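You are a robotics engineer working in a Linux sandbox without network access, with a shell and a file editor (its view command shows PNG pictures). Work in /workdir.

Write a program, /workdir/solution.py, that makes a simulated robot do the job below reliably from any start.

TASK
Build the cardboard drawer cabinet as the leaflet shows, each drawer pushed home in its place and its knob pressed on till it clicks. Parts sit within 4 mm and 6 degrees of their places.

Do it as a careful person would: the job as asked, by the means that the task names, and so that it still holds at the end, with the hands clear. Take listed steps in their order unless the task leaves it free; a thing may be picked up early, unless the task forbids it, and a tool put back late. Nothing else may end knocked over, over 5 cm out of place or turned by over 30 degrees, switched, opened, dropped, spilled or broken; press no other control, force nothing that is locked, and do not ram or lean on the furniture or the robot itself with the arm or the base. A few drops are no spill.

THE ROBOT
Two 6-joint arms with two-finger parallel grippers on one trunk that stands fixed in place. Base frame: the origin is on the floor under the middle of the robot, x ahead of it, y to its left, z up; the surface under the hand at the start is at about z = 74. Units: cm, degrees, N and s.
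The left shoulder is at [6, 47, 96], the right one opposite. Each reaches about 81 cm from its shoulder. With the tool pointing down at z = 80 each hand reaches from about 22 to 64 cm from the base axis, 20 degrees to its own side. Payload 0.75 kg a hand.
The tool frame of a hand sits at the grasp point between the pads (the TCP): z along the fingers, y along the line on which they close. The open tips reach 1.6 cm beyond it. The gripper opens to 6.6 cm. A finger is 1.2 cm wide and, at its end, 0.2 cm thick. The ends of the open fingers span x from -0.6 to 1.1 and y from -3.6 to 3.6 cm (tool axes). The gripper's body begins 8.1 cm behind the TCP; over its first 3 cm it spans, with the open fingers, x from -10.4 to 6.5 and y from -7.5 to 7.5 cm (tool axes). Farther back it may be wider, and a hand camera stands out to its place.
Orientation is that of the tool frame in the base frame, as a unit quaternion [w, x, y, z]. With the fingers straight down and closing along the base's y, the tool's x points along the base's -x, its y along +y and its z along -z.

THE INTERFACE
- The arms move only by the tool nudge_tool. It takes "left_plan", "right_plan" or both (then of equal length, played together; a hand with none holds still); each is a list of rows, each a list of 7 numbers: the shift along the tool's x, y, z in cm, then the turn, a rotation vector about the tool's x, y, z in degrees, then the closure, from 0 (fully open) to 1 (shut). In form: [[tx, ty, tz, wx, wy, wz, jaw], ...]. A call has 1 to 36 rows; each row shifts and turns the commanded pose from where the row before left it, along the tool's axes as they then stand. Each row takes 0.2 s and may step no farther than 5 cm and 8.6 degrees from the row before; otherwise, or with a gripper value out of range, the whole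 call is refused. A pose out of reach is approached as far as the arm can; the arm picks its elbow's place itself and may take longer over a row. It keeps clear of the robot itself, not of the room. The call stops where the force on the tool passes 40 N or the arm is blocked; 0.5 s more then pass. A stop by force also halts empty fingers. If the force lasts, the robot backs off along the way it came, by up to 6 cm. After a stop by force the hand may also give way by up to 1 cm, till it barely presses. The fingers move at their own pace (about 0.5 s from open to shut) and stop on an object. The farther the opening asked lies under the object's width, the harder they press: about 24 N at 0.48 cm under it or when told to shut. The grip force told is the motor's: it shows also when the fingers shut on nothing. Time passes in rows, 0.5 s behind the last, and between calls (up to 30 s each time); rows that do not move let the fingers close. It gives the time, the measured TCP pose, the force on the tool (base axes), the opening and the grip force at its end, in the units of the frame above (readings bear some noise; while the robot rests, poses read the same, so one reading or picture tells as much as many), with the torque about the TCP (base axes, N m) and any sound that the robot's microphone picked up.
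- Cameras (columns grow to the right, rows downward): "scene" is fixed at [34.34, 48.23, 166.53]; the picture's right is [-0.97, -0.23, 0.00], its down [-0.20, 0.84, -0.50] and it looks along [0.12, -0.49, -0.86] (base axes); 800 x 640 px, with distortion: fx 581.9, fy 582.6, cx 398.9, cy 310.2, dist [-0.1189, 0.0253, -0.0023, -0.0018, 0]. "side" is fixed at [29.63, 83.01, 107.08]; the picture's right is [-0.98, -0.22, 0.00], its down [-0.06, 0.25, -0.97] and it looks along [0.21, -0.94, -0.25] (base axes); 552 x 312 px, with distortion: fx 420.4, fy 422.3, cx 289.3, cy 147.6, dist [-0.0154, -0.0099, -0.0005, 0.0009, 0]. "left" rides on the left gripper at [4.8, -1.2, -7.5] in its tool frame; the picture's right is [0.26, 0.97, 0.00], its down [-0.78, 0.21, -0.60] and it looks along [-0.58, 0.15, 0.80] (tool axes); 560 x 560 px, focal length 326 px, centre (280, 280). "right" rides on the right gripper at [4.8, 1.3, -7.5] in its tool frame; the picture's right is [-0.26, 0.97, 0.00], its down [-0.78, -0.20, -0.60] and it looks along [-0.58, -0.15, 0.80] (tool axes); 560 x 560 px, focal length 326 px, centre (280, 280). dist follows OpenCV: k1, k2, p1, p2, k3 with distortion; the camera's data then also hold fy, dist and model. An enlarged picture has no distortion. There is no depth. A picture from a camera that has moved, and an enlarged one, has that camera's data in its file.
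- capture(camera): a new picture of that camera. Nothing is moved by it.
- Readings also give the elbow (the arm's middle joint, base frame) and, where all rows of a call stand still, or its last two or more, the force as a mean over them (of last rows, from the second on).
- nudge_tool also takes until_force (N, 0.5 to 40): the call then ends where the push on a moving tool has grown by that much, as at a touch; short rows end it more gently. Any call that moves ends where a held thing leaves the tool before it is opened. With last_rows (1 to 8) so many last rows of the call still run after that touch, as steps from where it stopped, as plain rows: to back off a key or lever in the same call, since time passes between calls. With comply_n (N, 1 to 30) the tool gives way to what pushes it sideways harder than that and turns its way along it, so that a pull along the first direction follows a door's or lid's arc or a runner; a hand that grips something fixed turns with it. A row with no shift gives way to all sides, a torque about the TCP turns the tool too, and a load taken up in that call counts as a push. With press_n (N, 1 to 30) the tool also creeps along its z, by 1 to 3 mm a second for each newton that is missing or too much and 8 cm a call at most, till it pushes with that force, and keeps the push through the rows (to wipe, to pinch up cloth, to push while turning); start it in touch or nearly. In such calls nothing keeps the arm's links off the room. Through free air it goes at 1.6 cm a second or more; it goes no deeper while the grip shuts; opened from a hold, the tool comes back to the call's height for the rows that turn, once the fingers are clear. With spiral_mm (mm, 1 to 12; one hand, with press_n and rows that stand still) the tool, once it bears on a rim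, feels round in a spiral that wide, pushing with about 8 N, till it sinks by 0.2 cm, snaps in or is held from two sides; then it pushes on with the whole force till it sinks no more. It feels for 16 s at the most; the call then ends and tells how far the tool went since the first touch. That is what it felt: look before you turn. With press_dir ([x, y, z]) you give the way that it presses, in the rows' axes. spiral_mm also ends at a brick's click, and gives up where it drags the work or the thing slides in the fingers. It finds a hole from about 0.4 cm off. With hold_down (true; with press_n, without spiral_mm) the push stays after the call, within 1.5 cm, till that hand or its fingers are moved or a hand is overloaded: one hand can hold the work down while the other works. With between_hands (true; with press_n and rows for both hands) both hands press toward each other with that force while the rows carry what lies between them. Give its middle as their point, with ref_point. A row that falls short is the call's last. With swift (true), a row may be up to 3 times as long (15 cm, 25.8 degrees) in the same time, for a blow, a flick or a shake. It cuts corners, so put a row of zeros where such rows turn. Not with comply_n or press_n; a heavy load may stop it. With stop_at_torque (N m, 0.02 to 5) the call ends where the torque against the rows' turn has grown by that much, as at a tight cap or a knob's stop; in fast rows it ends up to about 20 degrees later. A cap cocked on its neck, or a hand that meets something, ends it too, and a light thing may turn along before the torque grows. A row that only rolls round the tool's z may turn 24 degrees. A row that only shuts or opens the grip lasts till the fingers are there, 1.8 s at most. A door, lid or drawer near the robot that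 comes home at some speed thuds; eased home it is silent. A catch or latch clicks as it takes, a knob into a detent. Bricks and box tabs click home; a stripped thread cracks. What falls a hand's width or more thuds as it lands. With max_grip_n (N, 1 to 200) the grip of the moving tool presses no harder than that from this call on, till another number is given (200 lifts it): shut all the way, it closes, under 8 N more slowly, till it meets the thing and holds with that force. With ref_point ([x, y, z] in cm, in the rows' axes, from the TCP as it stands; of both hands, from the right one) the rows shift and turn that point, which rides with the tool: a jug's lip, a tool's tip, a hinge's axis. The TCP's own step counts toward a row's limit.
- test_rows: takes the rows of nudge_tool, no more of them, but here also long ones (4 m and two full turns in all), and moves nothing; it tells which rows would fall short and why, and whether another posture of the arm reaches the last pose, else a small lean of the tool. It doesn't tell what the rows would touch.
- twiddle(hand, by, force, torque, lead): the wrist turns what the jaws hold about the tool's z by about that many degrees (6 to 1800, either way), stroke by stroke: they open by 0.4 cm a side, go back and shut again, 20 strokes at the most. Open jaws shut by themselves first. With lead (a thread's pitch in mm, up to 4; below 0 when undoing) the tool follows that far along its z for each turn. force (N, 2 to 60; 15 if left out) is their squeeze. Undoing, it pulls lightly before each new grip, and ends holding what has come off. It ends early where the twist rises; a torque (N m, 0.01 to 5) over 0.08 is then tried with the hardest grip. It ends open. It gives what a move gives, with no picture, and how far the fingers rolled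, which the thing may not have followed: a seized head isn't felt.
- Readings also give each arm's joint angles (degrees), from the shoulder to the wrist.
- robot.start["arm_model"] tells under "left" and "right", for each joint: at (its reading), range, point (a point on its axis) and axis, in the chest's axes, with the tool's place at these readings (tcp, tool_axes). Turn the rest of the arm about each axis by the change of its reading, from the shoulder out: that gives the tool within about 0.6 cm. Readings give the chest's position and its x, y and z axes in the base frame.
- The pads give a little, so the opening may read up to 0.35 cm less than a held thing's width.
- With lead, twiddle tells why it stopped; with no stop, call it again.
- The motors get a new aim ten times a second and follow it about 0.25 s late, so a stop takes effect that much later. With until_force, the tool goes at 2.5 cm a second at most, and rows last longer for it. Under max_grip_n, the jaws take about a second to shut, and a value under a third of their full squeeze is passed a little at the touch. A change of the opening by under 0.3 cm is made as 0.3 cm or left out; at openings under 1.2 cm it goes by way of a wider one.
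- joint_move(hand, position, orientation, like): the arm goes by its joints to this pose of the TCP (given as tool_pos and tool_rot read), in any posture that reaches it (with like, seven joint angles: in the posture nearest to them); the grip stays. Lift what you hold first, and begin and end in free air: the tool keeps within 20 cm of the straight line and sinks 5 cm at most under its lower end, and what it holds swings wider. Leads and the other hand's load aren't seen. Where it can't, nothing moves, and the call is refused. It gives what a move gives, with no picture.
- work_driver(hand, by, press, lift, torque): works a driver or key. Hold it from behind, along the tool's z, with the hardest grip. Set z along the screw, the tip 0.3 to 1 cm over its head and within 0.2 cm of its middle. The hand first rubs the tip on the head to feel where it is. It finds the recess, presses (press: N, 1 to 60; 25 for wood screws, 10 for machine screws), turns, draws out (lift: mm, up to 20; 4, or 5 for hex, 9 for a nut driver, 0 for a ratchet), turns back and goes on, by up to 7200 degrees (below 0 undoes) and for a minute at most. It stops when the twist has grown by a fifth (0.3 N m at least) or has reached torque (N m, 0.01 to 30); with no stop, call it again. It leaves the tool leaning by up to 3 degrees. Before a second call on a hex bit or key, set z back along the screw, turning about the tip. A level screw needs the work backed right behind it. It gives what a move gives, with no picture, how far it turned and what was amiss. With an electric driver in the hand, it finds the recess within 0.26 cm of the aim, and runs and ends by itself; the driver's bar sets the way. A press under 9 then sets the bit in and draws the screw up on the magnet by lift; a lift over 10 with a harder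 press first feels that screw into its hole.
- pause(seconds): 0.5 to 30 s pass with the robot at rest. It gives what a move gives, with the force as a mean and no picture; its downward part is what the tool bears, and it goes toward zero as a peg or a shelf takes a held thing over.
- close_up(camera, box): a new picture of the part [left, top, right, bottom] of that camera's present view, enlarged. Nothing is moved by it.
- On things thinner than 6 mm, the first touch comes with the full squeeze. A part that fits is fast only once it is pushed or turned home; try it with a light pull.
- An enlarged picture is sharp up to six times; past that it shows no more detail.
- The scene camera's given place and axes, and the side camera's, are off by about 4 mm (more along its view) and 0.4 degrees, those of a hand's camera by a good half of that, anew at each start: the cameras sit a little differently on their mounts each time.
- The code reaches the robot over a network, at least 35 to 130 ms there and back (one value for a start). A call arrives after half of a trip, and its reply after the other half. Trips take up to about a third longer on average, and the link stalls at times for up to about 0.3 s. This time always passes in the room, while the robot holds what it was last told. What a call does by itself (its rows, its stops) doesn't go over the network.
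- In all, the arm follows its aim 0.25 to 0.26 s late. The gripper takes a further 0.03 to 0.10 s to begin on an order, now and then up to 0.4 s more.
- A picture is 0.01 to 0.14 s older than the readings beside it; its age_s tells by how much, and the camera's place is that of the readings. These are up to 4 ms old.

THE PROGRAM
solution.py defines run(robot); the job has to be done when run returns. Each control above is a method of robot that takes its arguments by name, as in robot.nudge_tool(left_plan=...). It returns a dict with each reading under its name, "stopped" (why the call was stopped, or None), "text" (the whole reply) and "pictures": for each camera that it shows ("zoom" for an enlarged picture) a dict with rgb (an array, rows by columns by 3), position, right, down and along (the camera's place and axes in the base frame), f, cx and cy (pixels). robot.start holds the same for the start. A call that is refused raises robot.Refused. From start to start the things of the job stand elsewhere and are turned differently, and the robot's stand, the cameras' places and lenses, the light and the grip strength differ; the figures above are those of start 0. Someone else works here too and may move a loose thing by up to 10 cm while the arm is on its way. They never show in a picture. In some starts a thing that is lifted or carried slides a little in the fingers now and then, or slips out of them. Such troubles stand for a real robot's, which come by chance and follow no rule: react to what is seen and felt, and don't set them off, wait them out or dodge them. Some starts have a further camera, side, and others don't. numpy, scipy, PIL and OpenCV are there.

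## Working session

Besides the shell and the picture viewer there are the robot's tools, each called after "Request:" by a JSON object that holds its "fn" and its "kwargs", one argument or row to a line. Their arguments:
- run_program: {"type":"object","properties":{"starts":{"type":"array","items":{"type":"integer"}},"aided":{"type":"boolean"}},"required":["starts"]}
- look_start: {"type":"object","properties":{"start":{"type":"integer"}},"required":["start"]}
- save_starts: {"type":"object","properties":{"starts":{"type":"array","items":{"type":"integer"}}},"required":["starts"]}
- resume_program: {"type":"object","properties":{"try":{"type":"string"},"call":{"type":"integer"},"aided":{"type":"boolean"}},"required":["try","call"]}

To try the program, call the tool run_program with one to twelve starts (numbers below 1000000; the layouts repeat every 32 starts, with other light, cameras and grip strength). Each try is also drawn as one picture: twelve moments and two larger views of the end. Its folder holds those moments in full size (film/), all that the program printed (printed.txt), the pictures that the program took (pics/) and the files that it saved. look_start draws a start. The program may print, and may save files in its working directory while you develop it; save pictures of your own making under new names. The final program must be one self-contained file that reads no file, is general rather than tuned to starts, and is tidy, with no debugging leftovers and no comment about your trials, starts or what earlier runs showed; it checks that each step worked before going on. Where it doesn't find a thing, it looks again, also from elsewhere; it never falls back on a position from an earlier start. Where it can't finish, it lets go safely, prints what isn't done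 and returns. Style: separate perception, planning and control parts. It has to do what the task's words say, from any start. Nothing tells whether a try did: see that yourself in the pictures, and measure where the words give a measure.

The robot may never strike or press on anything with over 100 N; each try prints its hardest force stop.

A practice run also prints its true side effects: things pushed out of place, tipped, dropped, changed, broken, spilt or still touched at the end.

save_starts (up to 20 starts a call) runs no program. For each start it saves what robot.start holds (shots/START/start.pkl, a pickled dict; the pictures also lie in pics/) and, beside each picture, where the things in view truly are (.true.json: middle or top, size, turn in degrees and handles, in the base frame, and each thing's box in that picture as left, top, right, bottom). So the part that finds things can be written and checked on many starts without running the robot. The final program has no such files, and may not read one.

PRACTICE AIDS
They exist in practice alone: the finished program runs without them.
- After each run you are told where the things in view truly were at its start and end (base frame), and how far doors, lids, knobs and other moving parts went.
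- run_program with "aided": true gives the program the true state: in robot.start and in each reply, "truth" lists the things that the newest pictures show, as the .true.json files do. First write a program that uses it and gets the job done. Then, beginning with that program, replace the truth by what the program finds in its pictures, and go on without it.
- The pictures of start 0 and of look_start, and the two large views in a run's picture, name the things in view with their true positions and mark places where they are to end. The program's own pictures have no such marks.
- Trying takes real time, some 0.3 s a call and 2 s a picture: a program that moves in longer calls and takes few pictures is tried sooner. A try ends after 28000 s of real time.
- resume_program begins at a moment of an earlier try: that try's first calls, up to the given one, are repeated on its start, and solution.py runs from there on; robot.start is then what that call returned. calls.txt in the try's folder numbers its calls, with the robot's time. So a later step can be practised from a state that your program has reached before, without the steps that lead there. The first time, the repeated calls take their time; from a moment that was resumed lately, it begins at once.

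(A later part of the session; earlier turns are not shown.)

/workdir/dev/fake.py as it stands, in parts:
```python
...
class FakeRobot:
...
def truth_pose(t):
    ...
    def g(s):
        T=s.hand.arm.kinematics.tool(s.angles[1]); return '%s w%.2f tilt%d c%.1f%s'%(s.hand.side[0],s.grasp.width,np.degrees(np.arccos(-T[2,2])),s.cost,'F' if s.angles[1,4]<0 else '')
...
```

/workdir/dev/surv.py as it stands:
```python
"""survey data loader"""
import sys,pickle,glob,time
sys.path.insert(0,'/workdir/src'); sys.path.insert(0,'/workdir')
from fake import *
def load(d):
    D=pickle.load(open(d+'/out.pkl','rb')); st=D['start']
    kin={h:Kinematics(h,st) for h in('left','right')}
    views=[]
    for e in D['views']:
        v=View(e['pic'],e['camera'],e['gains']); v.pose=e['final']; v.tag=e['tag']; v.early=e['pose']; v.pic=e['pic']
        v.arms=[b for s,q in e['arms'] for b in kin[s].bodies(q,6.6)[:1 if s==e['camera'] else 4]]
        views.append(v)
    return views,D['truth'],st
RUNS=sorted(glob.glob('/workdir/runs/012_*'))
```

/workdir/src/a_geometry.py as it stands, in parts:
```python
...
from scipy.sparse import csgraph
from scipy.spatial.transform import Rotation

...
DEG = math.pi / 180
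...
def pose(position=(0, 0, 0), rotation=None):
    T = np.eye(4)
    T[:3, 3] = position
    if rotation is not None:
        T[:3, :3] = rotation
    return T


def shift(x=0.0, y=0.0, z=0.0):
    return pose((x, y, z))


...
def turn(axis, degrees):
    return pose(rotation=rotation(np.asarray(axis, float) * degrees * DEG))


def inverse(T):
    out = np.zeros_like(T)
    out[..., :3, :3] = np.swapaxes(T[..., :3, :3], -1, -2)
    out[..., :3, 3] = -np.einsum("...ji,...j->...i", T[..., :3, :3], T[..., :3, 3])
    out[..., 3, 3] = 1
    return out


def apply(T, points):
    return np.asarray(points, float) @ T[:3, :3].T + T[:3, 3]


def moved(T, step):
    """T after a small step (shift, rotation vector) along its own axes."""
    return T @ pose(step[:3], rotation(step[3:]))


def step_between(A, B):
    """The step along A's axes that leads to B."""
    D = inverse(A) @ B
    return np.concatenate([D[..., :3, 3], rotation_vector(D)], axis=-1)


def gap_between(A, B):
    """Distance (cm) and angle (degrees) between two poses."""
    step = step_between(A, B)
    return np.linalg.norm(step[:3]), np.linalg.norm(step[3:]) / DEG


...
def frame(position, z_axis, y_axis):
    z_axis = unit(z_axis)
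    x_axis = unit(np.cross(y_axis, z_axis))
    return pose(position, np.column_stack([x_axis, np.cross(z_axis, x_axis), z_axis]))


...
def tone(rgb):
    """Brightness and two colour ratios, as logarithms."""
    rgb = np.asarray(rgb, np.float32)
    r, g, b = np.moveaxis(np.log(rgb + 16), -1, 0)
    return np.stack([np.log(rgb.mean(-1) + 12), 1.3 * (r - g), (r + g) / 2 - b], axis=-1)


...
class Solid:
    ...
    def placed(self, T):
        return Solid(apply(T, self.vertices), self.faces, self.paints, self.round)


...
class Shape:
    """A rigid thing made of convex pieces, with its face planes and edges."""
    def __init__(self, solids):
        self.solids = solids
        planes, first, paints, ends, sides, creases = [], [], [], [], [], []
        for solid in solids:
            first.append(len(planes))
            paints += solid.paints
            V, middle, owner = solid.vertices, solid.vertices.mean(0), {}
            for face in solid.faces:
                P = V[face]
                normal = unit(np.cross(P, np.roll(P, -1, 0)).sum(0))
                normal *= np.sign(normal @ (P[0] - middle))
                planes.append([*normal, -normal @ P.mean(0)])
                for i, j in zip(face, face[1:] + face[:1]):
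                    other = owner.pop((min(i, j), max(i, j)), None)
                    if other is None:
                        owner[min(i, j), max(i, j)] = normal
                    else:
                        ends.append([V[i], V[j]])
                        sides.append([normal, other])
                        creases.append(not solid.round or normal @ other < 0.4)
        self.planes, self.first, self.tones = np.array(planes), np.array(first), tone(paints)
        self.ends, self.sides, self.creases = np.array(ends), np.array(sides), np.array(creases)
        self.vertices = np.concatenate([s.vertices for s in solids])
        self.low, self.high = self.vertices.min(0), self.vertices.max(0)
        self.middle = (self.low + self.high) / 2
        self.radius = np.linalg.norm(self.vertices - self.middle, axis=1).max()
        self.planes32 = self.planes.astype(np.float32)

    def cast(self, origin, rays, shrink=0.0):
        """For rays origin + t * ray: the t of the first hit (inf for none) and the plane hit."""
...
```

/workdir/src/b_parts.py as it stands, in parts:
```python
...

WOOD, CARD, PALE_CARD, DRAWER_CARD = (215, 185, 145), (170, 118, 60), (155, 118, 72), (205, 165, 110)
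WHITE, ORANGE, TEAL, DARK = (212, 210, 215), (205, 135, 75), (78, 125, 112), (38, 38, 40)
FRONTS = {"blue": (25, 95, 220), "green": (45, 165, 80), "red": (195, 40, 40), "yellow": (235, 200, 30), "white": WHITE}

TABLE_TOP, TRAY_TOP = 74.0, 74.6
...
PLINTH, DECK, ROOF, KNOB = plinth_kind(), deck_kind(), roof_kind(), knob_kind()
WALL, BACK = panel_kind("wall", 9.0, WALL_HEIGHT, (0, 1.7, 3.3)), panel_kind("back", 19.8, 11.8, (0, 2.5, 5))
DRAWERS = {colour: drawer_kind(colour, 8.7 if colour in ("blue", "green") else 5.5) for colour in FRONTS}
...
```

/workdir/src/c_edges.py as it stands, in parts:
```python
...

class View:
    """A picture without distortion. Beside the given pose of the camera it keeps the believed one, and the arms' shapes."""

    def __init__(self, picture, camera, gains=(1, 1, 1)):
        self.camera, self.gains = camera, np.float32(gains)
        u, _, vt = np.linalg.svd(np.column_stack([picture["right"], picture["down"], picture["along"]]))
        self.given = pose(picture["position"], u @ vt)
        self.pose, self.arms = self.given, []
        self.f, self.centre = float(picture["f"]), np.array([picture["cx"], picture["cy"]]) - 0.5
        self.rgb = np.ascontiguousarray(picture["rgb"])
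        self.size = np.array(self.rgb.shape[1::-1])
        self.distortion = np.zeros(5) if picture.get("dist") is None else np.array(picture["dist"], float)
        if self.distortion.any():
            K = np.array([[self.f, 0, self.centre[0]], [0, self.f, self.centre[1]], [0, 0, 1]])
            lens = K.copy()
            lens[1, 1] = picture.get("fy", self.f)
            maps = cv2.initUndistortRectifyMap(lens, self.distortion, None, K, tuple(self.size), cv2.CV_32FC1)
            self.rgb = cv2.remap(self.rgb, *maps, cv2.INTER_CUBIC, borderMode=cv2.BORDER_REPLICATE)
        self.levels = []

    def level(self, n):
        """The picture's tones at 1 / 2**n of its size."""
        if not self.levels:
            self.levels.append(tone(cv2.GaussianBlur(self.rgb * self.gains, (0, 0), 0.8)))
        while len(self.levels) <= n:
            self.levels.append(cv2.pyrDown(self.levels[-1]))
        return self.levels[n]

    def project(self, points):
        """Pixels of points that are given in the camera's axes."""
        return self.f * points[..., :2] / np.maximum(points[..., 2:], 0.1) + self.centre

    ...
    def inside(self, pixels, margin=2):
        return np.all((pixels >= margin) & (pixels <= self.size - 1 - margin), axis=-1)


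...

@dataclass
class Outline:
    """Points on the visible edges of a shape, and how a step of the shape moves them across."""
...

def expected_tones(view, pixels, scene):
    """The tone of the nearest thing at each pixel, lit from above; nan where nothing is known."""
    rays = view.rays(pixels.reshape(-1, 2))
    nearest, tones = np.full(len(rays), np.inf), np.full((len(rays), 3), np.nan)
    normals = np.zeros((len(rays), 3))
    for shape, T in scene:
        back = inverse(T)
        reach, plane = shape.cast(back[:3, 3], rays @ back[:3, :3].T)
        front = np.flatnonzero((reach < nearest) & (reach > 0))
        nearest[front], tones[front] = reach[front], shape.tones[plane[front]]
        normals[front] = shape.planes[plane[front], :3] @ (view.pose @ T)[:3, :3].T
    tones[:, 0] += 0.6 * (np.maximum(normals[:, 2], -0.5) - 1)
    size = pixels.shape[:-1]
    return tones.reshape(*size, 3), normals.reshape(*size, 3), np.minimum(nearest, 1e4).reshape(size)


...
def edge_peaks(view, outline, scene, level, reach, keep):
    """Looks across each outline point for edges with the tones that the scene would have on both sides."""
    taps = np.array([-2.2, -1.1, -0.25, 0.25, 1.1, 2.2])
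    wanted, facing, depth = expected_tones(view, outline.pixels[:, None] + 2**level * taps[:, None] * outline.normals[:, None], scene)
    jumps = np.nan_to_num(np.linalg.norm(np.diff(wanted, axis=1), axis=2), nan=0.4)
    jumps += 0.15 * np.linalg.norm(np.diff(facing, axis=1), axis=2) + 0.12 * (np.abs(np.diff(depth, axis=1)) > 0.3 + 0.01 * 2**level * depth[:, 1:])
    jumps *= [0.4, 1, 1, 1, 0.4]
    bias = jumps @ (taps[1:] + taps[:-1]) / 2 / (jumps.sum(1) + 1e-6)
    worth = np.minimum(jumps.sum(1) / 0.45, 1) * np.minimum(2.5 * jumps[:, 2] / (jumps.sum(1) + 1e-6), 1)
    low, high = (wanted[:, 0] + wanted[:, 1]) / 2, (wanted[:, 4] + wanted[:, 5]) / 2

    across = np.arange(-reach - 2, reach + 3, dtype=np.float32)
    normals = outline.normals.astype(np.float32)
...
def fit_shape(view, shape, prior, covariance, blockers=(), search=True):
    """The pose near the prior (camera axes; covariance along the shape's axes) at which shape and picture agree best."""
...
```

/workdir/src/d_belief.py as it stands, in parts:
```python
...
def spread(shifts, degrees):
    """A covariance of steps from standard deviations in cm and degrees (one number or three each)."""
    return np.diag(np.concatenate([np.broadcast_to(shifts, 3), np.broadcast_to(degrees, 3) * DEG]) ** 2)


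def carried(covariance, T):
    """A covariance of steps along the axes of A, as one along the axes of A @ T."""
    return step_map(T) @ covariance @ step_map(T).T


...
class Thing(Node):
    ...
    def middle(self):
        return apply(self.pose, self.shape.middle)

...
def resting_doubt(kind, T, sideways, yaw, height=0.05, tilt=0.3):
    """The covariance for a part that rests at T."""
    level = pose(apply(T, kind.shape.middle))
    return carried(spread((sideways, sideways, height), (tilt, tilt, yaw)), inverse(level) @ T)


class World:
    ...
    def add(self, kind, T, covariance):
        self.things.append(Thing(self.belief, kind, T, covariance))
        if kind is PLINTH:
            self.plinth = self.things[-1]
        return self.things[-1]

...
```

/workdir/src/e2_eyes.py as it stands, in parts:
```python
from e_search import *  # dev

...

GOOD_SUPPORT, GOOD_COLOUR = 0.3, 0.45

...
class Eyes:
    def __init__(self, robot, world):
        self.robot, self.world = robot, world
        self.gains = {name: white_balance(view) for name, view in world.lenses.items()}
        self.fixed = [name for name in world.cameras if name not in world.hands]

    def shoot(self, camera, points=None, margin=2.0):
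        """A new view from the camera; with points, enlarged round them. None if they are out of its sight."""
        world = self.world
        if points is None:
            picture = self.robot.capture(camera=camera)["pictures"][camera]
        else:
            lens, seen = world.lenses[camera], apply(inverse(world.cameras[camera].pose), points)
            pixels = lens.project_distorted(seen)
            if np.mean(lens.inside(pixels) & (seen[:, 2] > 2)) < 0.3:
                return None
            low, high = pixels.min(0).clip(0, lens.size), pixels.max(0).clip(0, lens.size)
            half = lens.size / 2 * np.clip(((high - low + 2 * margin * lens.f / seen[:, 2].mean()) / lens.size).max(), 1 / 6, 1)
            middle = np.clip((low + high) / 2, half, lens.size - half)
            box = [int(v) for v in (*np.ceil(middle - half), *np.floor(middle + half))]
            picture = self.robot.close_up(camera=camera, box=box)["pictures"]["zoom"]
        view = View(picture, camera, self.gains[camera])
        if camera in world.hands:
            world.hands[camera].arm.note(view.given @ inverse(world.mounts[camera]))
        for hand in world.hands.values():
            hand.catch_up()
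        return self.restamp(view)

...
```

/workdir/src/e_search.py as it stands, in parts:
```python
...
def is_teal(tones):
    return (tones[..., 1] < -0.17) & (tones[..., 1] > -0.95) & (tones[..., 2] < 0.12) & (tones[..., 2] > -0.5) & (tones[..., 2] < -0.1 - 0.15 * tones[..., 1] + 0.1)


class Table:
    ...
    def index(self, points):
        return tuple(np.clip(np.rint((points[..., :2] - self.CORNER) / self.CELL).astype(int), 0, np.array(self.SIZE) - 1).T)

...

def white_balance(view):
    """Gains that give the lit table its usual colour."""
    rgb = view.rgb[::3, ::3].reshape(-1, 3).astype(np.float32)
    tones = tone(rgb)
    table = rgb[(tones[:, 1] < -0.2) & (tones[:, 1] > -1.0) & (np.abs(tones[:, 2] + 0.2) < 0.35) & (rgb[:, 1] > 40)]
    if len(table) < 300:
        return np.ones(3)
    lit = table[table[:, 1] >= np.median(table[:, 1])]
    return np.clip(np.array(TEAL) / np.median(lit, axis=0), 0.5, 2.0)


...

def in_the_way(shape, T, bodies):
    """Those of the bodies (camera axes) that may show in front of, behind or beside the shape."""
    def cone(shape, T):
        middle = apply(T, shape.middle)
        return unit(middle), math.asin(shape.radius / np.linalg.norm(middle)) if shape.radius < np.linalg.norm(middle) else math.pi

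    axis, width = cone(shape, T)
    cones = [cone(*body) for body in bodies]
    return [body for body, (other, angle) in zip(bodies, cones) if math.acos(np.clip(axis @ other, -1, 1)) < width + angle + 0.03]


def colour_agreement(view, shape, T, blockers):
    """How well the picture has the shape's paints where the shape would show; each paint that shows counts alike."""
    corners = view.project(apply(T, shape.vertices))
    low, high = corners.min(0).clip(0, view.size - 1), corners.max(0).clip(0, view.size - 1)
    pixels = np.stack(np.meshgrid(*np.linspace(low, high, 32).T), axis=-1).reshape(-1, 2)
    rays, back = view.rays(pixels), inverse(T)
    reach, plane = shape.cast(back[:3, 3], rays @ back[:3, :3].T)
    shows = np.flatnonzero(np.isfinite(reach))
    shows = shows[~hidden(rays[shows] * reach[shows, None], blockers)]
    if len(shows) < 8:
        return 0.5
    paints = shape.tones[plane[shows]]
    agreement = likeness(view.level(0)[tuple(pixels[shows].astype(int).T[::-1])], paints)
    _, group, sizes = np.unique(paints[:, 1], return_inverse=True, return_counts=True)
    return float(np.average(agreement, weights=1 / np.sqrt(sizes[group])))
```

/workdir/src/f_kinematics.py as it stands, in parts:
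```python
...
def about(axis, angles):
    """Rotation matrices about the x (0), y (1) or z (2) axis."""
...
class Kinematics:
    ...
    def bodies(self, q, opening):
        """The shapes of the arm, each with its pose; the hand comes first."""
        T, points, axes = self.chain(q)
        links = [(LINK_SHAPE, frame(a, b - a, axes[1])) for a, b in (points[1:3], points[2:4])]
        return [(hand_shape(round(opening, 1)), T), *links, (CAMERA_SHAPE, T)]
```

View /workdir/v/m.png

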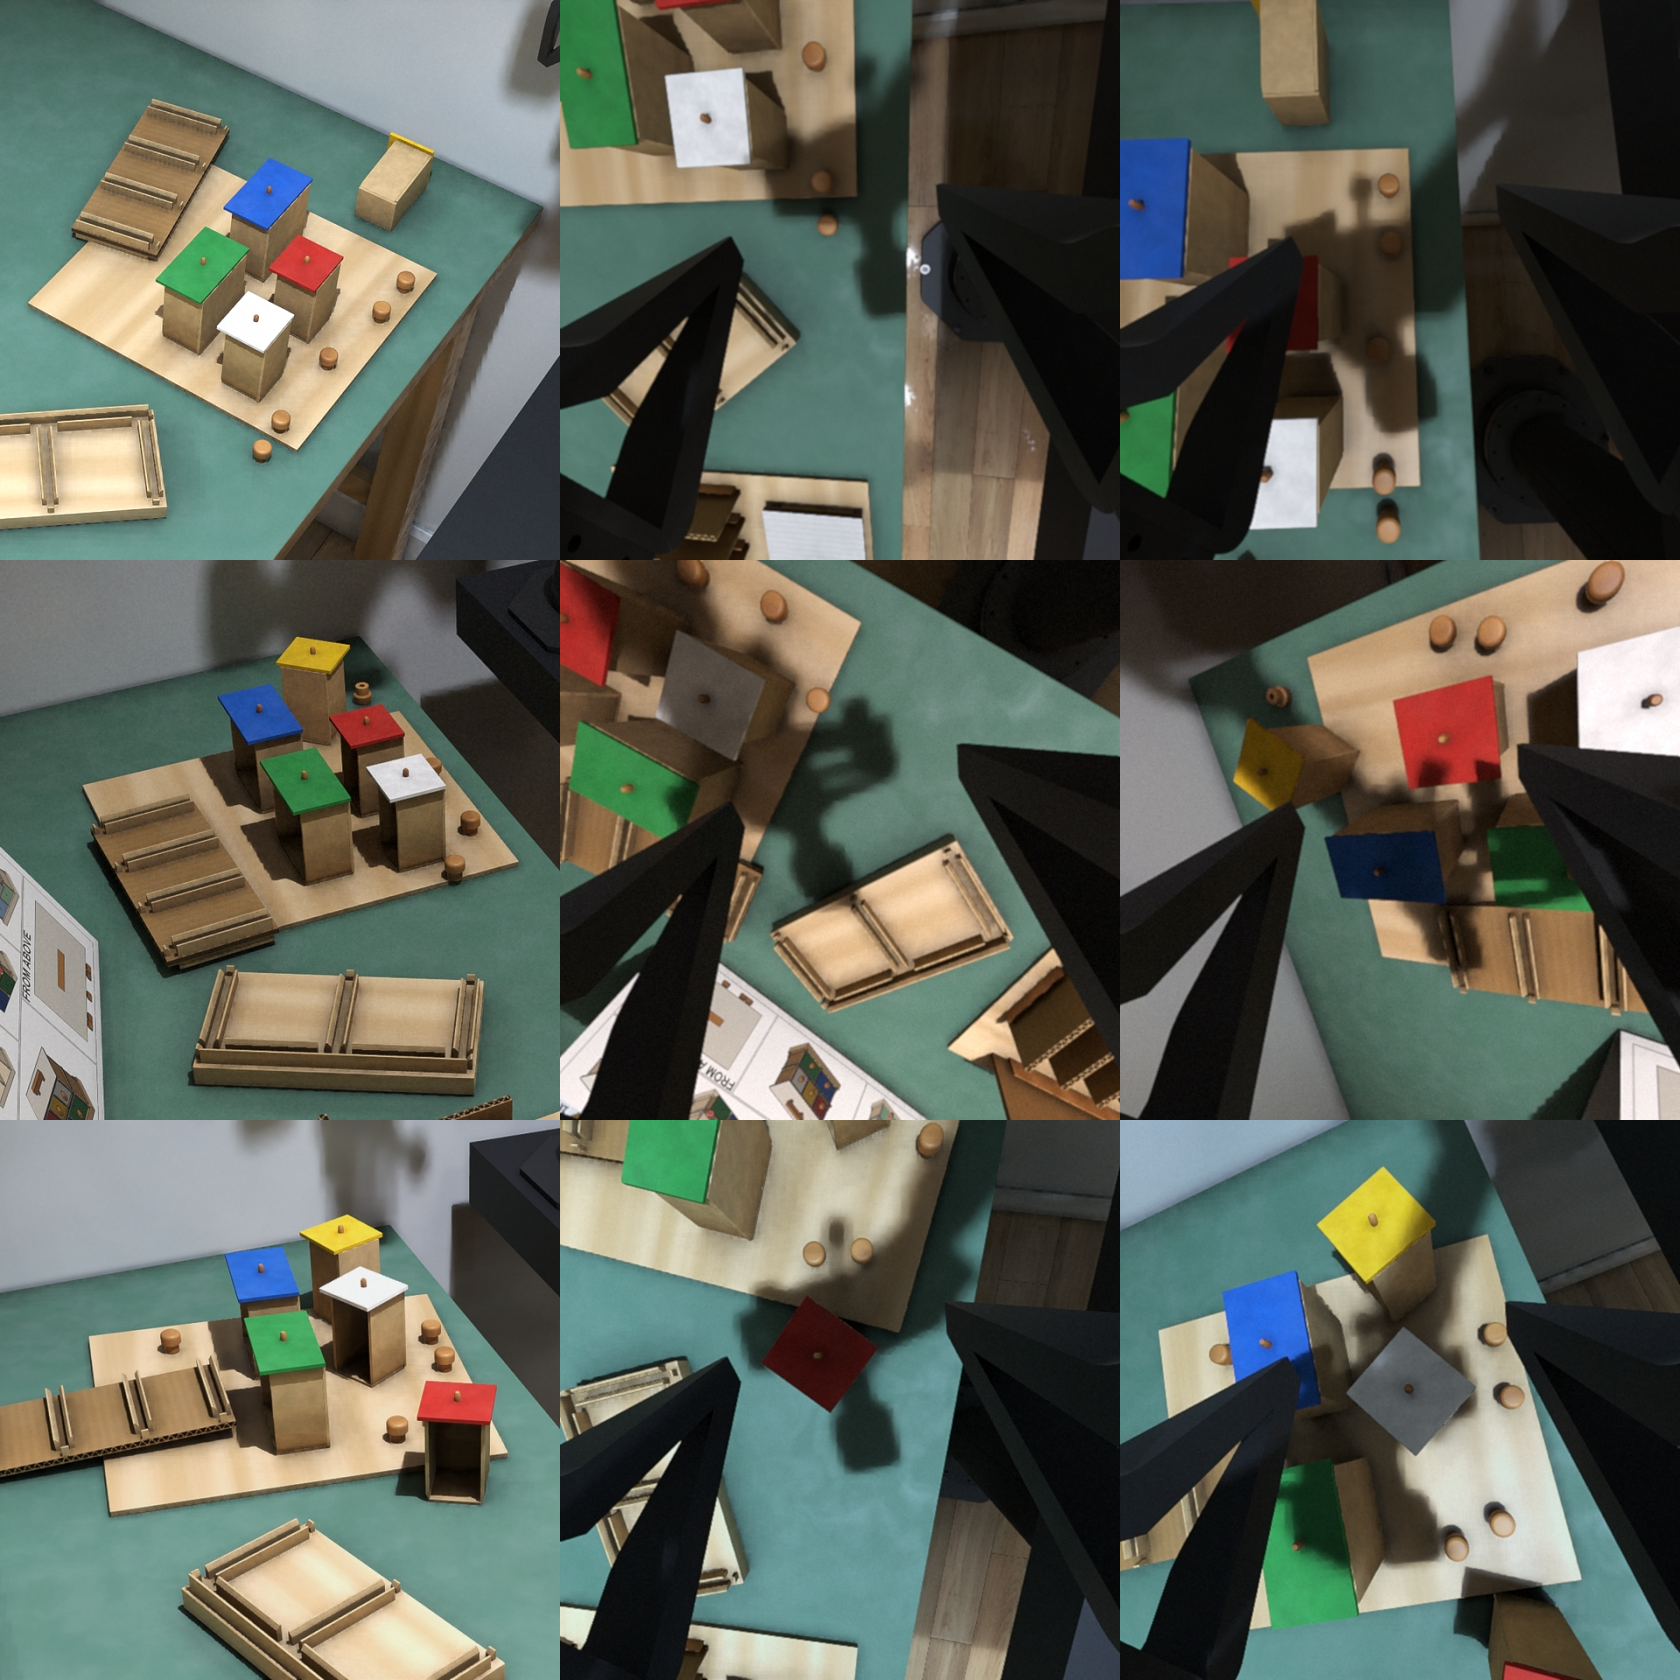

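```bash
cd /workdir; python - <<'E'
s=open('src/b_parts.py').read()
s=s.replace('''WOOD, CARD, PALE_CARD, DRAWER_CARD = (215, 185, 145), (170, 118, 60), (155, 118, 72), (205, 165, 110)
WHITE, ORANGE, TEAL, DARK = (212, 210, 215), (205, 135, 75), (78, 125, 112), (38, 38, 40)
FRONTS = {"blue": (25, 95, 220), "green": (45, 165, 80), "red": (195, 40, 40), "yellow": (235, 200, 30), "white": WHITE}''','''WOOD, CARD, DRAWER_CARD = (208, 184, 146), (146, 114, 76), (192, 165, 124)
WHITE, ORANGE, TEAL, DARK = (213, 214, 216), (190, 140, 98), (90, 126, 113), (38, 38, 40)
FRONTS = {"blue": (46, 93, 187), "green": (57, 139, 75), "red": (182, 53, 48), "yellow": (232, 191, 44), "white": WHITE}''').replace('PALE_CARD','CARD')
open('src/b_parts.py','w').write(s)
s=open('src/a_geometry.py').read()
s=s.replace("self.planes, self.first, self.tones = np.array(planes), np.array(first), tone(paints)","self.planes, self.first, self.paints = np.array(planes), np.array(first), np.array(paints, np.float32)")
s=s.replace('''@dataclass
class Solid:''','''def shaded(paints, shade):
    """The tones of paints in so much shade (a logarithm); shade also makes them warmer."""
    shade = np.asarray(shade, np.float32)[..., None]
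    return tone(paints * np.exp(-shade)) + np.clip(shade / 0.8, 0, 1) * np.float32([0, 0.08, 0.135])


@dataclass
class Solid:''')
open('src/a_geometry.py','w').write(s)
s=open('src/c_edges.py').read()
s=s.replace('''    nearest, tones = np.full(len(rays), np.inf), np.full((len(rays), 3), np.nan)''','''    nearest, paints = np.full(len(rays), np.inf), np.full((len(rays), 3), np.nan, np.float32)''')
s=s.replace("nearest[front], tones[front] = reach[front], shape.tones[plane[front]]","nearest[front], paints[front] = reach[front], shape.paints[plane[front]]")
s=s.replace('''    tones[:, 0] += 0.6 * (np.maximum(normals[:, 2], -0.5) - 1)
    size = pixels.shape[:-1]
    return tones.reshape(*size, 3),''','''    size = pixels.shape[:-1]
    return paints.reshape(*size, 3),''')
s=s.replace('''def expected_tones(view, pixels, scene):
    """The tone of the nearest thing at each pixel, lit from above; nan where nothing is known."""''','''def render(view, pixels, scene):
    """Paint (nan where nothing is known), normal in the base frame and depth of the nearest thing at each pixel."""''')
s=s.replace('''    wanted, facing, depth = expected_tones(view, outline.pixels[:, None] + 2**level * taps[:, None] * outline.normals[:, None], scene)
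''','''    paints, facing, depth = render(view, outline.pixels[:, None] + 2**level * taps[:, None] * outline.normals[:, None], scene)
    wanted = shaded(paints, 0.75 * (1 - np.maximum(facing[..., 2], -0.4)))
''')
s=s.replace('''    def __init__(self, picture, camera, gains=(1, 1, 1)):
        self.camera, self.gains = camera, np.float32(gains)
''','''    def __init__(self, picture, camera, gains=(1, 1, 1)):
        self.camera = camera
''')
s=s.replace('''        self.levels = []

''','''        self.gains, self.levels = white_balance(self.rgb, np.float32(gains)), []

''')
s=s.replace('''class View:''','''def white_balance(rgb, usual):
    """Gains that give the lit table its own colour; the usual ones if too little of it shows."""
    rgb = rgb[::4, ::4].reshape(-1, 3).astype(np.float32)
    tones = tone(rgb * usual)
    table = rgb[(tones[:, 1] < -0.18) & (tones[:, 1] > -0.68) & (np.abs(tones[:, 2] + 0.05) < 0.25) & (rgb[:, 1] > 85)]
    if len(table) < 0.015 * len(rgb):
        return usual
    return np.float32(TEAL) / np.median(table[table[:, 1] >= np.median(table[:, 1])], axis=0)


class View:''')
open('src/c_edges.py','w').write(s)

s=open('src/e_search.py').read()
a=s.index('def white_balance'); b=s.index('def in_the_way')
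s=s[:a]+'''def colour_miss(seen, paints):
    """How deep in shade a paint would be to look as bright as the seen tone, and by how many spreads its hue then differs."""
    shade = np.log(paints.mean(-1) / np.maximum(np.exp(seen[..., 0]) - 12, 4))
    wanted = shaded(paints, shade)[..., 1:]
    scatter = 0.05 + 0.04 * shade.clip(0, 1) + 0.07 * np.linalg.norm(wanted, axis=-1)
    return shade, np.linalg.norm(seen[..., 1:] - wanted, axis=-1) / scatter, scatter


def likeness(seen, paints):
    """From 0 to 1, how well tones agree with paints in any light or shade."""
    shade, miss, _ = colour_miss(seen, paints)
    return np.exp(-0.5 * ((miss / 1.8) ** 2 + (np.minimum(shade + 0.3, 0) / 0.15) ** 2 + (np.maximum(shade - 1.9, 0) / 0.4) ** 2))


'''+s[b:]
s=s.replace("paints = shape.tones[plane[shows]]","paints = shape.paints[plane[shows]]")
s=s.replace('''    return (tones[..., 1] < -0.17) & (tones[..., 1] > -0.95) & (tones[..., 2] < 0.12) & (tones[..., 2] > -0.5) & (tones[..., 2] < -0.1 - 0.15 * tones[..., 1] + 0.1)''','''    return (tones[..., 1] < -0.13) & (tones[..., 1] > -0.58) & (np.abs(tones[..., 2]) < 0.2)''')
open('src/e_search.py','w').write(s)
s=open('src/e2_eyes.py').read()
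s=s.replace("self.gains = {name: white_balance(view) for name, view in world.lenses.items()}","self.gains = {name: view.gains for name, view in world.lenses.items()}")
s=s.replace("""        view = View(picture, camera, self.gains[camera])
""","""        view = View(picture, camera, self.gains[camera])
        self.gains[camera] = (2 * self.gains[camera] + view.gains) / 3
""").replace("from e_search import *","from e1_search import *")
open('src/e2_eyes.py','w').write(s)
E
cat > src/e1_search.py <<'E'
from e_search import *  # dev

# =============================================================================
# Perception, part 4: searching the table for a part in several views at once
# =============================================================================


def sphere_points(count):
    k = np.arange(count) + 0.5
    z, around = 1 - 2 * k / count, k * math.pi * (3 - math.sqrt(5))
    return np.column_stack([np.sqrt(1 - z**2) * np.cos(around), np.sqrt(1 - z**2) * np.sin(around), z])


SIGHT_LINES, SKETCH_POINTS = sphere_points(160).astype(np.float32), 96


@functools.cache
def sketches(shape):
    """For each sight line: points spread over what shows of the shape, their faces, and the area that shows."""
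    rng = np.random.default_rng(0)
    points, planes, areas = [], [], []
    for line in SIGHT_LINES:
        eye = frame(shape.middle + 60 * line, -line, np.cross(line, (0.3, 0.5, 0.8)))
        corners = apply(inverse(eye), shape.vertices)
        low, high = (corners[:, :2] / corners[:, 2:]).min(0), (corners[:, :2] / corners[:, 2:]).max(0)
        grid = (np.indices((22, 22)).reshape(2, -1).T + rng.uniform(size=(22 * 22, 2))) / 22
        rays = np.pad(low + grid * (high - low), ((0, 0), (0, 1)), constant_values=1) @ eye[:3, :3].T
        reach, plane = shape.cast(eye[:3, 3], rays)
        hits = np.flatnonzero(np.isfinite(reach))
        chosen = rng.permutation(hits[np.linspace(0, len(hits) - 1, SKETCH_POINTS).astype(int)])
        points.append(eye[:3, 3] + rays[chosen] * reach[chosen, None])
        planes.append(plane[chosen])
        areas.append(np.prod(60 * (high - low)) * len(hits) / len(rays))
    return np.array(points, np.float32), np.array(planes), np.array(areas, np.float32)


def paint_density(seen, paints, lit):
    """How likely tones are for paints on faces that look up (lit = 1) or aside (lit = 0)."""
    def bell(x, middle, width):
        return np.exp(-0.5 * ((x - middle) / width) ** 2) / (2.5 * width)

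    shade, miss, scatter = colour_miss(seen, paints)
    brightness = 0.7 * lit * bell(shade, 0.03, 0.14) + (1 - 0.7 * lit) * bell(shade, 0.9, 0.45)
    return brightness * np.exp(-0.5 * miss**2) / (2 * math.pi * scatter**2)


class Evidence:
    """A view at half size that tells how much better a paint would explain each pixel than what is known so far."""

    def __init__(self, view, bodies):
        self.view, self.tones, self.ratios = view, view.level(1), {}
        cells = np.clip((self.tones - np.float32([2.5, -1.6, -1.6])) / 0.08, 0, 39).astype(int)
        counts = np.zeros((40, 40, 40))
        np.add.at(counts, tuple(cells.reshape(-1, 3).T), 1 / (cells[..., 0].size * 0.08**3))
        self.background = ndimage.gaussian_filter(counts, (1.5, 0.6, 0.6))[tuple(np.moveaxis(cells, -1, 0))] + 0.3
        self.depth = np.full(self.tones.shape[:2], 1e4, np.float32)
        self.explain(view.arms, 0.0)
        for body in bodies:
            self.explain([body])

    def explain(self, bodies, trust=1.0):
        """Takes in things (base frame) that are known to be there."""
        back = inverse(self.view.pose)
        pixels = np.moveaxis(np.indices(self.depth[::2, ::2].shape)[::-1], 0, -1) * 4.0
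        paints, normals, depth = (a.repeat(2, 0).repeat(2, 1)[: len(self.depth), : self.depth.shape[1]] for a in render(self.view, pixels, [(shape, back @ T) for shape, T in bodies]))
        front = depth < self.depth
        self.background[front] += trust * paint_density(self.tones[front], paints[front], normals[front][:, 2] > 0.7)
        self.depth, self.ratios = np.minimum(self.depth, depth), {}

    def ratio(self, paint, lit):
        if (paint, lit) not in self.ratios:
            odds = paint_density(self.tones, np.float32(paint), lit) / self.background
            self.ratios[paint, lit] = np.log(0.15 + 0.85 * np.minimum(odds, 12)).astype(np.float32)
        return self.ratios[paint, lit]

    def score(self, shape, poses, count):
        """The evidence for each pose of the shape, from so many of its points."""
        points, planes, areas = sketches(shape)
        seen = (inverse(self.view.pose) @ poses).astype(np.float32)
        line = np.argmax((inverse(seen)[:, :3, 3] - shape.middle.astype(np.float32)) @ SIGHT_LINES.T, axis=1)
        points, planes = points[line, :count] @ seen[:, :3, :3].transpose(0, 2, 1) + seen[:, None, :3, 3], planes[line, :count]
        paints, paint_of = np.unique(shape.paints, axis=0, return_inverse=True)
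        maps = np.array([[self.ratio(tuple(paint), lit) for lit in (0, 1)] for paint in paints])
        lit = np.take_along_axis(poses[:, 2, :3] @ shape.planes[:, :3].T > 0.7, planes, axis=1)
        pixels = self.view.project(points)
        u, v = np.moveaxis((pixels.clip(0, self.view.size - 2) / 2 + 0.5).astype(int), -1, 0)
        shows = self.view.inside(pixels) & (points[..., 2] > 2) & (points[..., 2] < self.depth[v, u] + 0.5)
        return (maps[paint_of[planes], lit.astype(int), v, u] * shows).mean(1) * areas[line] / areas.mean()


@dataclass
class Find:
    """A part as several views agree on it."""

    pose: np.ndarray
    covariance: np.ndarray
    score: float
    support: float
    colour: float
    views: int


class Search:
    def __init__(self, views, bodies):
        self.views, self.bodies = views, list(bodies)
        self.evidence = [Evidence(view, bodies) for view in views]

    def explain(self, shape, T):
        self.bodies.append((shape, T))
        for evidence in self.evidence:
            evidence.explain([(shape, T)])

    def score(self, shape, poses, count):
        return np.concatenate([sum(evidence.score(shape, poses[i : i + 4000], count) for evidence in self.evidence) for i in range(0, len(poses), 4000)])

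    def guesses(self, shape, rest, low, high, count):
        """Distinct poses of the shape, resting that way between the corners low and high, that have the right colours."""
        rng = np.random.default_rng(0)
        pitch = float(np.clip(shape.radius / 4, 0.5, 2.0))
        spots = np.mgrid[low[0] : high[0] : pitch, low[1] : high[1] : pitch].reshape(2, -1).T
        yaws = np.arange(0, 360, 20 if shape.radius > 2 else 60)

        def poses(states):
            T = np.repeat(np.eye(4)[None], len(states), axis=0)
            T[:, :3, :3], T[:, :3, 3] = about(2, states[:, 3] * DEG), states[:, :3]
            return T @ rest

        def best(states, points, count, apart=0.0):
            states = states[np.argsort(-self.score(shape, poses(states), points))]
            chosen = [0]
            for i in range(1, min(len(states), 3000) if apart else 0):
                gaps = np.abs(states[chosen] - states[i])
                if len(chosen) < count and np.all(np.hypot(*gaps.T[:2]) + np.abs((gaps[:, 3] + 180) % 360 - 180) * DEG * 0.5 * (shape.radius - 1.6) > apart):
                    chosen.append(i)
            return states[chosen] if apart else states[:count]

        heights = np.full(len(spots), (TABLE_TOP + TRAY_TOP) / 2)
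        states = best(np.column_stack([spots, heights, rng.choice(yaws, len(spots))]), 16, max(len(spots) // 6, 300))
        states = np.repeat(states, len(yaws), axis=0) + np.outer(np.tile(yaws, len(states)), [0, 0, 0, 1])
        states = best(best(states, 16, 2500), 48, 3 * count, 1.5 * pitch)
        for scale in (1.0, 0.5, 0.25):
            tries = states[:, None] + scale * rng.normal(size=(len(states), 60, 4)) * [0.6 * pitch, 0.6 * pitch, 0.3, 10] * (np.arange(60) > 0)[:, None]
            tries[..., 2] = tries[..., 2].clip(TABLE_TOP, TRAY_TOP)
            states = tries[np.arange(len(states)), self.score(shape, poses(tries.reshape(-1, 4)), SKETCH_POINTS).reshape(-1, 60).argmax(1)]
        return poses(best(states, SKETCH_POINTS, count, 1.5 * pitch))

    def verify(self, shape, T, covariance):
        """Fits the shape in view after view, the closest first."""
        def closeness(view):
            seen = apply(inverse(view.pose) @ T, shape.vertices)
            return np.mean(view.inside(view.project(seen)) & (seen[:, 2] > 2)) * view.f / max(seen[:, 2].mean(), 1)

        fits, colours = [], []
        for view in sorted((view for view in self.views if closeness(view) > 1), key=closeness, reverse=True)[:4]:
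            back = inverse(view.pose)
            blockers = in_the_way(shape, back @ T, [(other, back @ at) for other, at in self.bodies + view.arms])
            noise = carried(spread(0.35, 0.8), pose(-shape.middle))
            fit = fit_shape(view, shape, back @ T, covariance + noise, blockers)
            if fit.count >= 20:
                fits.append(fit)
                colours.append(colour_agreement(view, shape, fit.pose, blockers))
                if fit.support > GOOD_SUPPORT:
                    soften = np.linalg.inv(np.eye(6) + fit.information @ noise)
                    covariance = np.linalg.inv(np.linalg.inv(covariance) + soften @ fit.information)
                    T = moved(T, covariance @ soften @ (fit.pull + fit.information @ step_between(back @ T, fit.pose)))
                elif len(fits) == 1 and fit.support < GOOD_SUPPORT - 0.08:
                    break
        counts = np.array([fit.count for fit in fits])
        if not fits:
            return Find(T, covariance, -1.0, 0.0, 0.0, 0)
        support = float(np.average([fit.support for fit in fits], weights=counts))
        return Find(T, covariance, self.score(shape, T[None], SKETCH_POINTS)[0], support, float(np.average(colours, weights=counts)), len(fits))
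E
sed -i 's/^GOOD_SUPPORT, GOOD_COLOUR = 0.3, 0.45$//' src/e2_eyes.py; sed -i 's/^def colour_miss/GOOD_SUPPORT, GOOD_COLOUR = 0.3, 0.45\n\n\ndef colour_miss/' src/e_search.py
cd dev; cat > s1.py <<'E'
from surv import *
RACK=Shape([s.placed(T) for k,T in [(WALL,shift(3.9*i,0,2.8)) for i in range(-3,4)]+[(BACK,shift(0,10,5.9)@turn(Z,90))] for s in k.shape.solids])
for d in RUNS[int(sys.argv[1]):int(sys.argv[2])]:
    views,truth,st=load(d); print(d)
    for v in views: v.gains=white_balance(v.rgb,np.float32([1,1,1]))
    V=[v for v in views if v.camera=='scene' and v.tag=='tile']
    t=time.time(); S=Search(V,[]); print('init %.1f'%(time.time()-t))
    tr=[truth_pose(t) for t in truth]
    for kind in [PLINTH,'rack',ROOF,DECK,*DRAWERS.values(),KNOB]:
        if kind=='rack': shape,rests,name=RACK,[np.eye(4)],'rack'; Ts=[[T for k,T in tr if k is WALL][3]@shift(z=-2.8)]
        else: shape,rests,name=kind.shape,kind.rests,kind.name; Ts=[T for k,T in tr if k is kind]
        t=time.time(); G=[(i,T) for i,r in enumerate(rests) for T in S.guesses(shape,r,(20,-66),(72,60),8 if kind is KNOB else 4)]
        sc=S.score(shape,np.array([T for _,T in G]),96); t1=time.time()-t
        print(name,'%.1fs'%t1)
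        best=None
        for j in np.argsort(-sc)[:12 if kind is KNOB else 4]:
            i,T=G[j]; t=time.time(); K=type('K',(),dict(shape=shape)); f=S.verify(shape,T,resting_doubt(K,T,.6,7,.3,6 if 'drawer' in name else 1.5))
            M=pose(shape.middle); g=lambda T:'%.1f/%d'%gap_between(T@M,Ts[0]@M) if Ts else apply(T,shape.middle).round(1)
            print('    rest',i,'sc %.2f'%sc[j],g(T),'->',g(f.pose),'sc %.2f sup %.2f col %.2f v%d %.1fs'%(f.score,f.support,f.colour,f.views,time.time()-t))
        if Ts: S.explain(shape,Ts[0])
E
python s1.py 1 2
```

```text
/workdir/runs/012_start12
init 0.1
plinth 0.3s
    rest 0 sc 4.23 0.5/0 -> 0.6/1 sc 4.05 sup 0.65 col 0.93 v3 0.1s
    rest 0 sc 3.08 0.6/173 -> 0.5/179 sc 2.82 sup 0.41 col 0.94 v3 0.1s
    rest 0 sc 2.58 3.2/5 -> 0.6/1 sc 3.65 sup 0.64 col 0.93 v3 0.1s
rack 0.2s
    rest 0 sc 0.11 43.5/93 -> 44.9/86 sc -0.01 sup 0.33 col 0.92 v1 0.0s
    rest 0 sc 0.05 21.3/86 -> 21.3/86 sc 0.05 sup 0.11 col 0.58 v1 0.0s
    rest 0 sc 0.04 37.5/162 -> 37.5/162 sc 0.04 sup 0.30 col 0.76 v1 0.0s
    rest 0 sc 0.03 19.8/101 -> 19.8/91 sc -0.26 sup 0.29 col 0.52 v2 0.1s
roof 0.6s
    rest 0 sc 4.72 0.7/179 -> 0.9/179 sc 4.71 sup 0.72 col 0.82 v2 0.1s
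    rest 0 sc 4.16 0.4/3 -> 0.5/0 sc 4.03 sup 0.67 col 0.83 v2 0.1s
    rest 0 sc 3.08 3.1/163 -> 3.5/179 sc 3.42 sup 0.52 col 0.72 v2 0.1s
    rest 0 sc 1.88 9.2/148 -> 9.2/179 sc 1.65 sup 0.38 col 0.63 v2 0.1s
deck 0.4s
    rest 0 sc 2.02 0.6/1 -> 0.2/0 sc 1.61 sup 0.61 col 0.95 v2 0.1s
    rest 0 sc 1.94 0.6/178 -> 0.2/179 sc 1.91 sup 0.55 col 0.94 v2 0.1s
    rest 1 sc 1.67 1.9/179 -> 0.4/179 sc 1.28 sup 0.44 col 0.88 v2 0.1s
    rest 1 sc 1.65 0.4/179 -> 0.3/179 sc 1.19 sup 0.46 col 0.88 v2 0.1s
blue drawer 0.8s
    rest 0 sc 1.66 0.8/11 -> 1.1/0 sc 1.49 sup 0.50 col 0.80 v2 0.1s
    rest 0 sc 1.42 0.3/170 -> 0.3/178 sc 1.27 sup 0.37 col 0.81 v2 0.1s
    rest 4 sc 1.23 18.5/121 -> 18.5/121 sc 1.23 sup 0.20 col 0.67 v1 0.0s
    rest 0 sc 1.08 0.9/31 -> 0.9/5 sc 1.43 sup 0.45 col 0.81 v2 0.1s
green drawer 0.8s
    rest 0 sc 2.52 0.1/3 -> 1.0/0 sc 2.25 sup 0.64 col 0.86 v2 0.1s
    rest 0 sc 2.41 0.5/167 -> 0.9/178 sc 2.15 sup 0.42 col 0.87 v2 0.1s
    rest 4 sc 1.23 7.6/121 -> 7.6/121 sc 1.23 sup 0.20 col 0.68 v1 0.0s
    rest 2 sc 1.03 12.6/94 -> 12.6/94 sc 1.03 sup 0.13 col 0.71 v1 0.0s
red drawer 0.8s
    rest 0 sc 2.28 0.4/3 -> 0.6/0 sc 1.96 sup 0.62 col 0.83 v2 0.1s
    rest 0 sc 2.21 0.4/84 -> 1.3/92 sc 2.23 sup 0.49 col 0.83 v2 0.1s
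    rest 0 sc 1.98 0.5/88 -> 0.8/88 sc 2.13 sup 0.37 col 0.83 v2 0.1s
    rest 3 sc 1.71 8.4/154 -> 8.4/154 sc 1.71 sup 0.10 col 0.67 v1 0.0s
yellow drawer 0.8s
    rest 3 sc 1.67 32.9/95 -> 32.9/95 sc 1.67 sup 0.09 col 0.81 v1 0.0s
    rest 4 sc 1.67 35.5/156 -> 35.5/156 sc 1.67 sup 0.08 col 0.69 v1 0.0s
    rest 3 sc 1.66 31.8/99 -> 31.8/99 sc 1.66 sup 0.11 col 0.73 v1 0.0s
    rest 4 sc 1.63 33.7/159 -> 33.7/159 sc 1.63 sup 0.10 col 0.73 v1 0.0s
white drawer 0.8s
    rest 0 sc 2.54 0.6/0 -> 0.4/1 sc 2.49 sup 0.76 col 0.85 v3 0.1s
    rest 0 sc 2.16 0.5/87 -> 0.8/91 sc 2.26 sup 0.66 col 0.84 v3 0.1s
    rest 0 sc 2.07 0.7/178 -> 0.6/178 sc 2.03 sup 0.46 col 0.85 v3 0.1s
    rest 3 sc 1.92 5.7/144 -> 5.7/144 sc 1.92 sup 0.12 col 0.63 v1 0.0s
knob 1.0s
    rest 0 sc 5.20 [ 37.3 -22.1  75.4] -> [ 37.3 -22.1  75.3] sc 5.17 sup 0.82 col 0.87 v3 0.0s
    rest 2 sc 4.65 [ 37.4 -22.5  75.1] -> [ 37.6 -22.7  74.8] sc 4.65 sup 0.48 col 0.85 v3 0.0s
    rest 0 sc 4.37 [ 37.7 -31.7  75. ] -> [ 37.7 -31.9  74.9] sc 3.88 sup 0.83 col 0.86 v2 0.0s
    rest 1 sc 4.23 [ 37.3 -22.3  75.5] -> [ 37.3 -22.2  75.5] sc 4.11 sup 0.44 col 0.86 v3 0.0s
    rest 0 sc 4.12 [ 36.5 -40.2  75.1] -> [ 36.5 -40.3  75. ] sc 4.13 sup 0.82 col 0.85 v2 0.0s
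    rest 2 sc 3.96 [ 37.8 -32.1  75. ] -> [ 37.9 -32.2  74.8] sc 3.93 sup 0.55 col 0.85 v2 0.0s
    rest 0 sc 3.89 [ 36.3 -44.8  75.5] -> [ 36.4 -44.9  75.4] sc 3.92 sup 0.79 col 0.86 v2 0.0s
    rest 2 sc 3.84 [ 36.5 -40.5  74.9] -> [ 36.6 -40.6  74.8] sc 3.82 sup 0.60 col 0.85 v2 0.0s
    rest 1 sc 3.81 [ 37.5 -31.7  75.6] -> [ 37.5 -31.5  75.5] sc 3.35 sup 0.43 col 0.85 v2 0.0s
    rest 0 sc 3.58 [ 36.8 -18.   75.3] -> [ 36.9 -18.2  75.2] sc 3.56 sup 0.86 col 0.81 v3 0.0s
    rest 1 sc 3.44 [ 36.3 -40.1  75.5] -> [ 36.3 -39.9  75.5] sc 3.26 sup 0.40 col 0.85 v2 0.0s
    rest 2 sc 3.28 [ 36.3 -45.   75.4] -> [ 36.3 -45.2  75.3] sc 2.90 sup 0.35 col 0.85 v2 0.0s
```

```bash
cd /workdir; python - <<'E'
s=open('src/e1_search.py').read()
s=s.replace('''    """For each sight line: points spread over what shows of the shape, their faces, and the area that shows."""''','''    """For each sight line: points spread over what shows of the shape, their faces, and the area that shows.
    Every third point lies just outside of the outline instead."""''')
a=s.index("        corners = apply(inverse(eye), shape.vertices)"); b=s.index("    return np.array(points, np.float32)")
s=s[:a]+'''        corners, rim = apply(inverse(eye), shape.vertices), min(0.4 * shape.radius, 1.0)
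        low, high = (corners[:, :2] / corners[:, 2:]).min(0) - rim / 60, (corners[:, :2] / corners[:, 2:]).max(0) + rim / 60
        grid = (np.indices((26, 26)).reshape(2, -1).T + rng.uniform(size=(26 * 26, 2))) / 26
        rays = np.pad(low + grid * (high - low), ((0, 0), (0, 1)), constant_values=1) @ eye[:3, :3].T
        reach, plane = shape.cast(eye[:3, 3], rays)
        hits, misses = np.flatnonzero(np.isfinite(reach)), np.flatnonzero(np.isinf(reach))
        gaps, nearest = cKDTree(rays[hits]).query(rays[misses])
        reach[misses], plane[misses] = reach[hits[nearest]], plane[hits[nearest]]
        chosen = rng.permutation(hits[np.linspace(0, len(hits) - 1, SKETCH_POINTS).astype(int)])
        chosen[2::3] = rng.choice(misses[gaps < 1.3 * rim / 60], SKETCH_POINTS // 3)
        points.append(eye[:3, 3] + rays[chosen] * reach[chosen, None])
        planes.append(plane[chosen])
        areas.append(np.prod(60 * (high - low)) * len(hits) / len(rays))
'''+s[b:]
s=s.replace('''        return (maps[paint_of[planes], lit.astype(int), v, u] * shows).mean(1) * areas[line] / areas.mean()''','''        ratios = maps[paint_of[planes], lit.astype(int), v, u] * shows
        ratios[:, 2::3] = -1.5 * np.maximum(ratios[:, 2::3], 0)
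        return 1.5 * ratios.mean(1) * areas[line] / areas.mean()''')
s=s.replace("astype(np.float32), 96","astype(np.float32), 120").replace("]), 16, max","]), 24, max").replace("best(states, 16, 2500), 48,","best(states, 24, 2500), 60,")
open('src/e1_search.py','w').write(s)
s=open('src/a_geometry.py').read()
s=s.replace("from scipy.spatial.transform","from scipy.spatial import cKDTree\nfrom scipy.spatial.transform")
open('src/a_geometry.py','w').write(s)
s=open('dev/s1.py').read()
s=s.replace("print(name,'%.1fs'%t1)","print(name,'%.1fs'%t1,'truth',[e.score(shape,np.array(Ts),120) for e in S.evidence] if Ts else '')").replace("[:12 if kind is KNOB else 4]","[:0 if kind is KNOB else 3]")
open('dev/s1.py','w').write(s)
E
cd dev; python s1.py 1 2
```

```text
/workdir/runs/012_start12
init 0.1
plinth 0.3s truth [array([1.35], dtype=float32), array([0.99], dtype=float32), array([1.64], dtype=float32)]
    rest 0 sc 4.23 0.2/1 -> 0.5/1 sc 4.02 sup 0.65 col 0.93 v3 0.1s
    rest 0 sc 3.20 0.2/179 -> 0.5/179 sc 2.99 sup 0.41 col 0.94 v3 0.1s
    rest 0 sc 2.05 2.5/161 -> 0.7/179 sc 2.62 sup 0.41 col 0.94 v3 0.1s
rack 0.3s truth [array([0.], dtype=float32), array([-0.05], dtype=float32), array([0.26], dtype=float32)]
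    rest 0 sc 0.60 0.5/0 -> 0.5/1 sc 0.29 sup 0.61 col 0.88 v2 0.1s
    rest 0 sc 0.07 41.2/30 -> 41.2/30 sc 0.06 sup 0.14 col 0.75 v1 0.0s
    rest 0 sc 0.07 43.5/109 -> 43.5/109 sc 0.05 sup 0.13 col 0.84 v1 0.0s
roof 0.7s truth [array([0.], dtype=float32), array([1.58], dtype=float32), array([2.2], dtype=float32)]
    rest 0 sc 4.00 0.7/178 -> 1.3/179 sc 3.81 sup 0.75 col 0.82 v2 0.1s
    rest 0 sc 3.77 0.5/1 -> 0.5/0 sc 3.68 sup 0.68 col 0.82 v2 0.1s
    rest 0 sc 2.83 2.9/0 -> 2.8/0 sc 2.76 sup 0.50 col 0.69 v2 0.1s
deck 0.5s truth [array([1.06], dtype=float32), array([0.46], dtype=float32), array([0.], dtype=float32)]
    rest 1 sc 2.06 0.7/180 -> 0.6/179 sc 1.58 sup 0.44 col 0.88 v2 0.1s
    rest 0 sc 1.89 0.5/179 -> 0.2/179 sc 1.88 sup 0.55 col 0.94 v2 0.1s
    rest 1 sc 1.76 0.7/179 -> 0.7/178 sc 0.71 sup 0.45 col 0.88 v2 0.1s
blue drawer 0.9s truth [array([0.88], dtype=float32), array([0.23], dtype=float32), array([0.], dtype=float32)]
    rest 0 sc 1.30 0.4/11 -> 0.4/0 sc 1.35 sup 0.48 col 0.80 v2 0.1s
    rest 0 sc 1.08 0.4/173 -> 0.5/178 sc 1.04 sup 0.38 col 0.82 v2 0.1s
    rest 4 sc 0.98 19.8/123 -> 19.8/123 sc 1.01 sup 0.18 col 0.63 v1 0.1s
green drawer 1.0s truth [array([1.02], dtype=float32), array([1.09], dtype=float32), array([0.], dtype=float32)]
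    rest 0 sc 2.41 0.3/2 -> 1.0/0 sc 1.90 sup 0.64 col 0.86 v2 0.1s
    rest 0 sc 1.69 0.8/171 -> 1.1/178 sc 1.92 sup 0.43 col 0.87 v2 0.1s
    rest 0 sc 1.16 1.1/132 -> 1.1/132 sc 1.16 sup 0.19 col 0.69 v1 0.0s
red drawer 1.0s truth [array([0.62], dtype=float32), array([0.67], dtype=float32), array([0.], dtype=float32)]
    rest 0 sc 2.25 0.3/87 -> 0.9/92 sc 1.80 sup 0.47 col 0.83 v2 0.1s
    rest 0 sc 2.21 0.6/2 -> 0.9/0 sc 1.41 sup 0.63 col 0.83 v2 0.1s
    rest 0 sc 2.03 0.8/89 -> 0.9/88 sc 1.95 sup 0.37 col 0.83 v2 0.1s
yellow drawer 1.0s truth [array([-1.05], dtype=float32), array([-0.23], dtype=float32), array([0.], dtype=float32)]
    rest 3 sc 1.45 32.6/95 -> 32.6/95 sc 1.39 sup 0.07 col 0.82 v1 0.0s
    rest 4 sc 1.33 93.3/134 -> 93.3/134 sc 1.30 sup 0.13 col 0.78 v1 0.0s
    rest 3 sc 1.31 30.4/98 -> 30.4/98 sc 1.23 sup 0.11 col 0.68 v1 0.0s
white drawer 1.1s truth [array([0.85], dtype=float32), array([0.66], dtype=float32), array([0.41], dtype=float32)]
    rest 0 sc 2.45 0.2/5 -> 0.2/1 sc 2.25 sup 0.76 col 0.84 v3 0.1s
    rest 0 sc 2.21 0.2/89 -> 0.4/91 sc 2.32 sup 0.65 col 0.84 v3 0.1s
    rest 0 sc 1.70 0.2/176 -> 0.2/179 sc 1.81 sup 0.47 col 0.85 v3 0.1s
knob 1.3s truth 
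```

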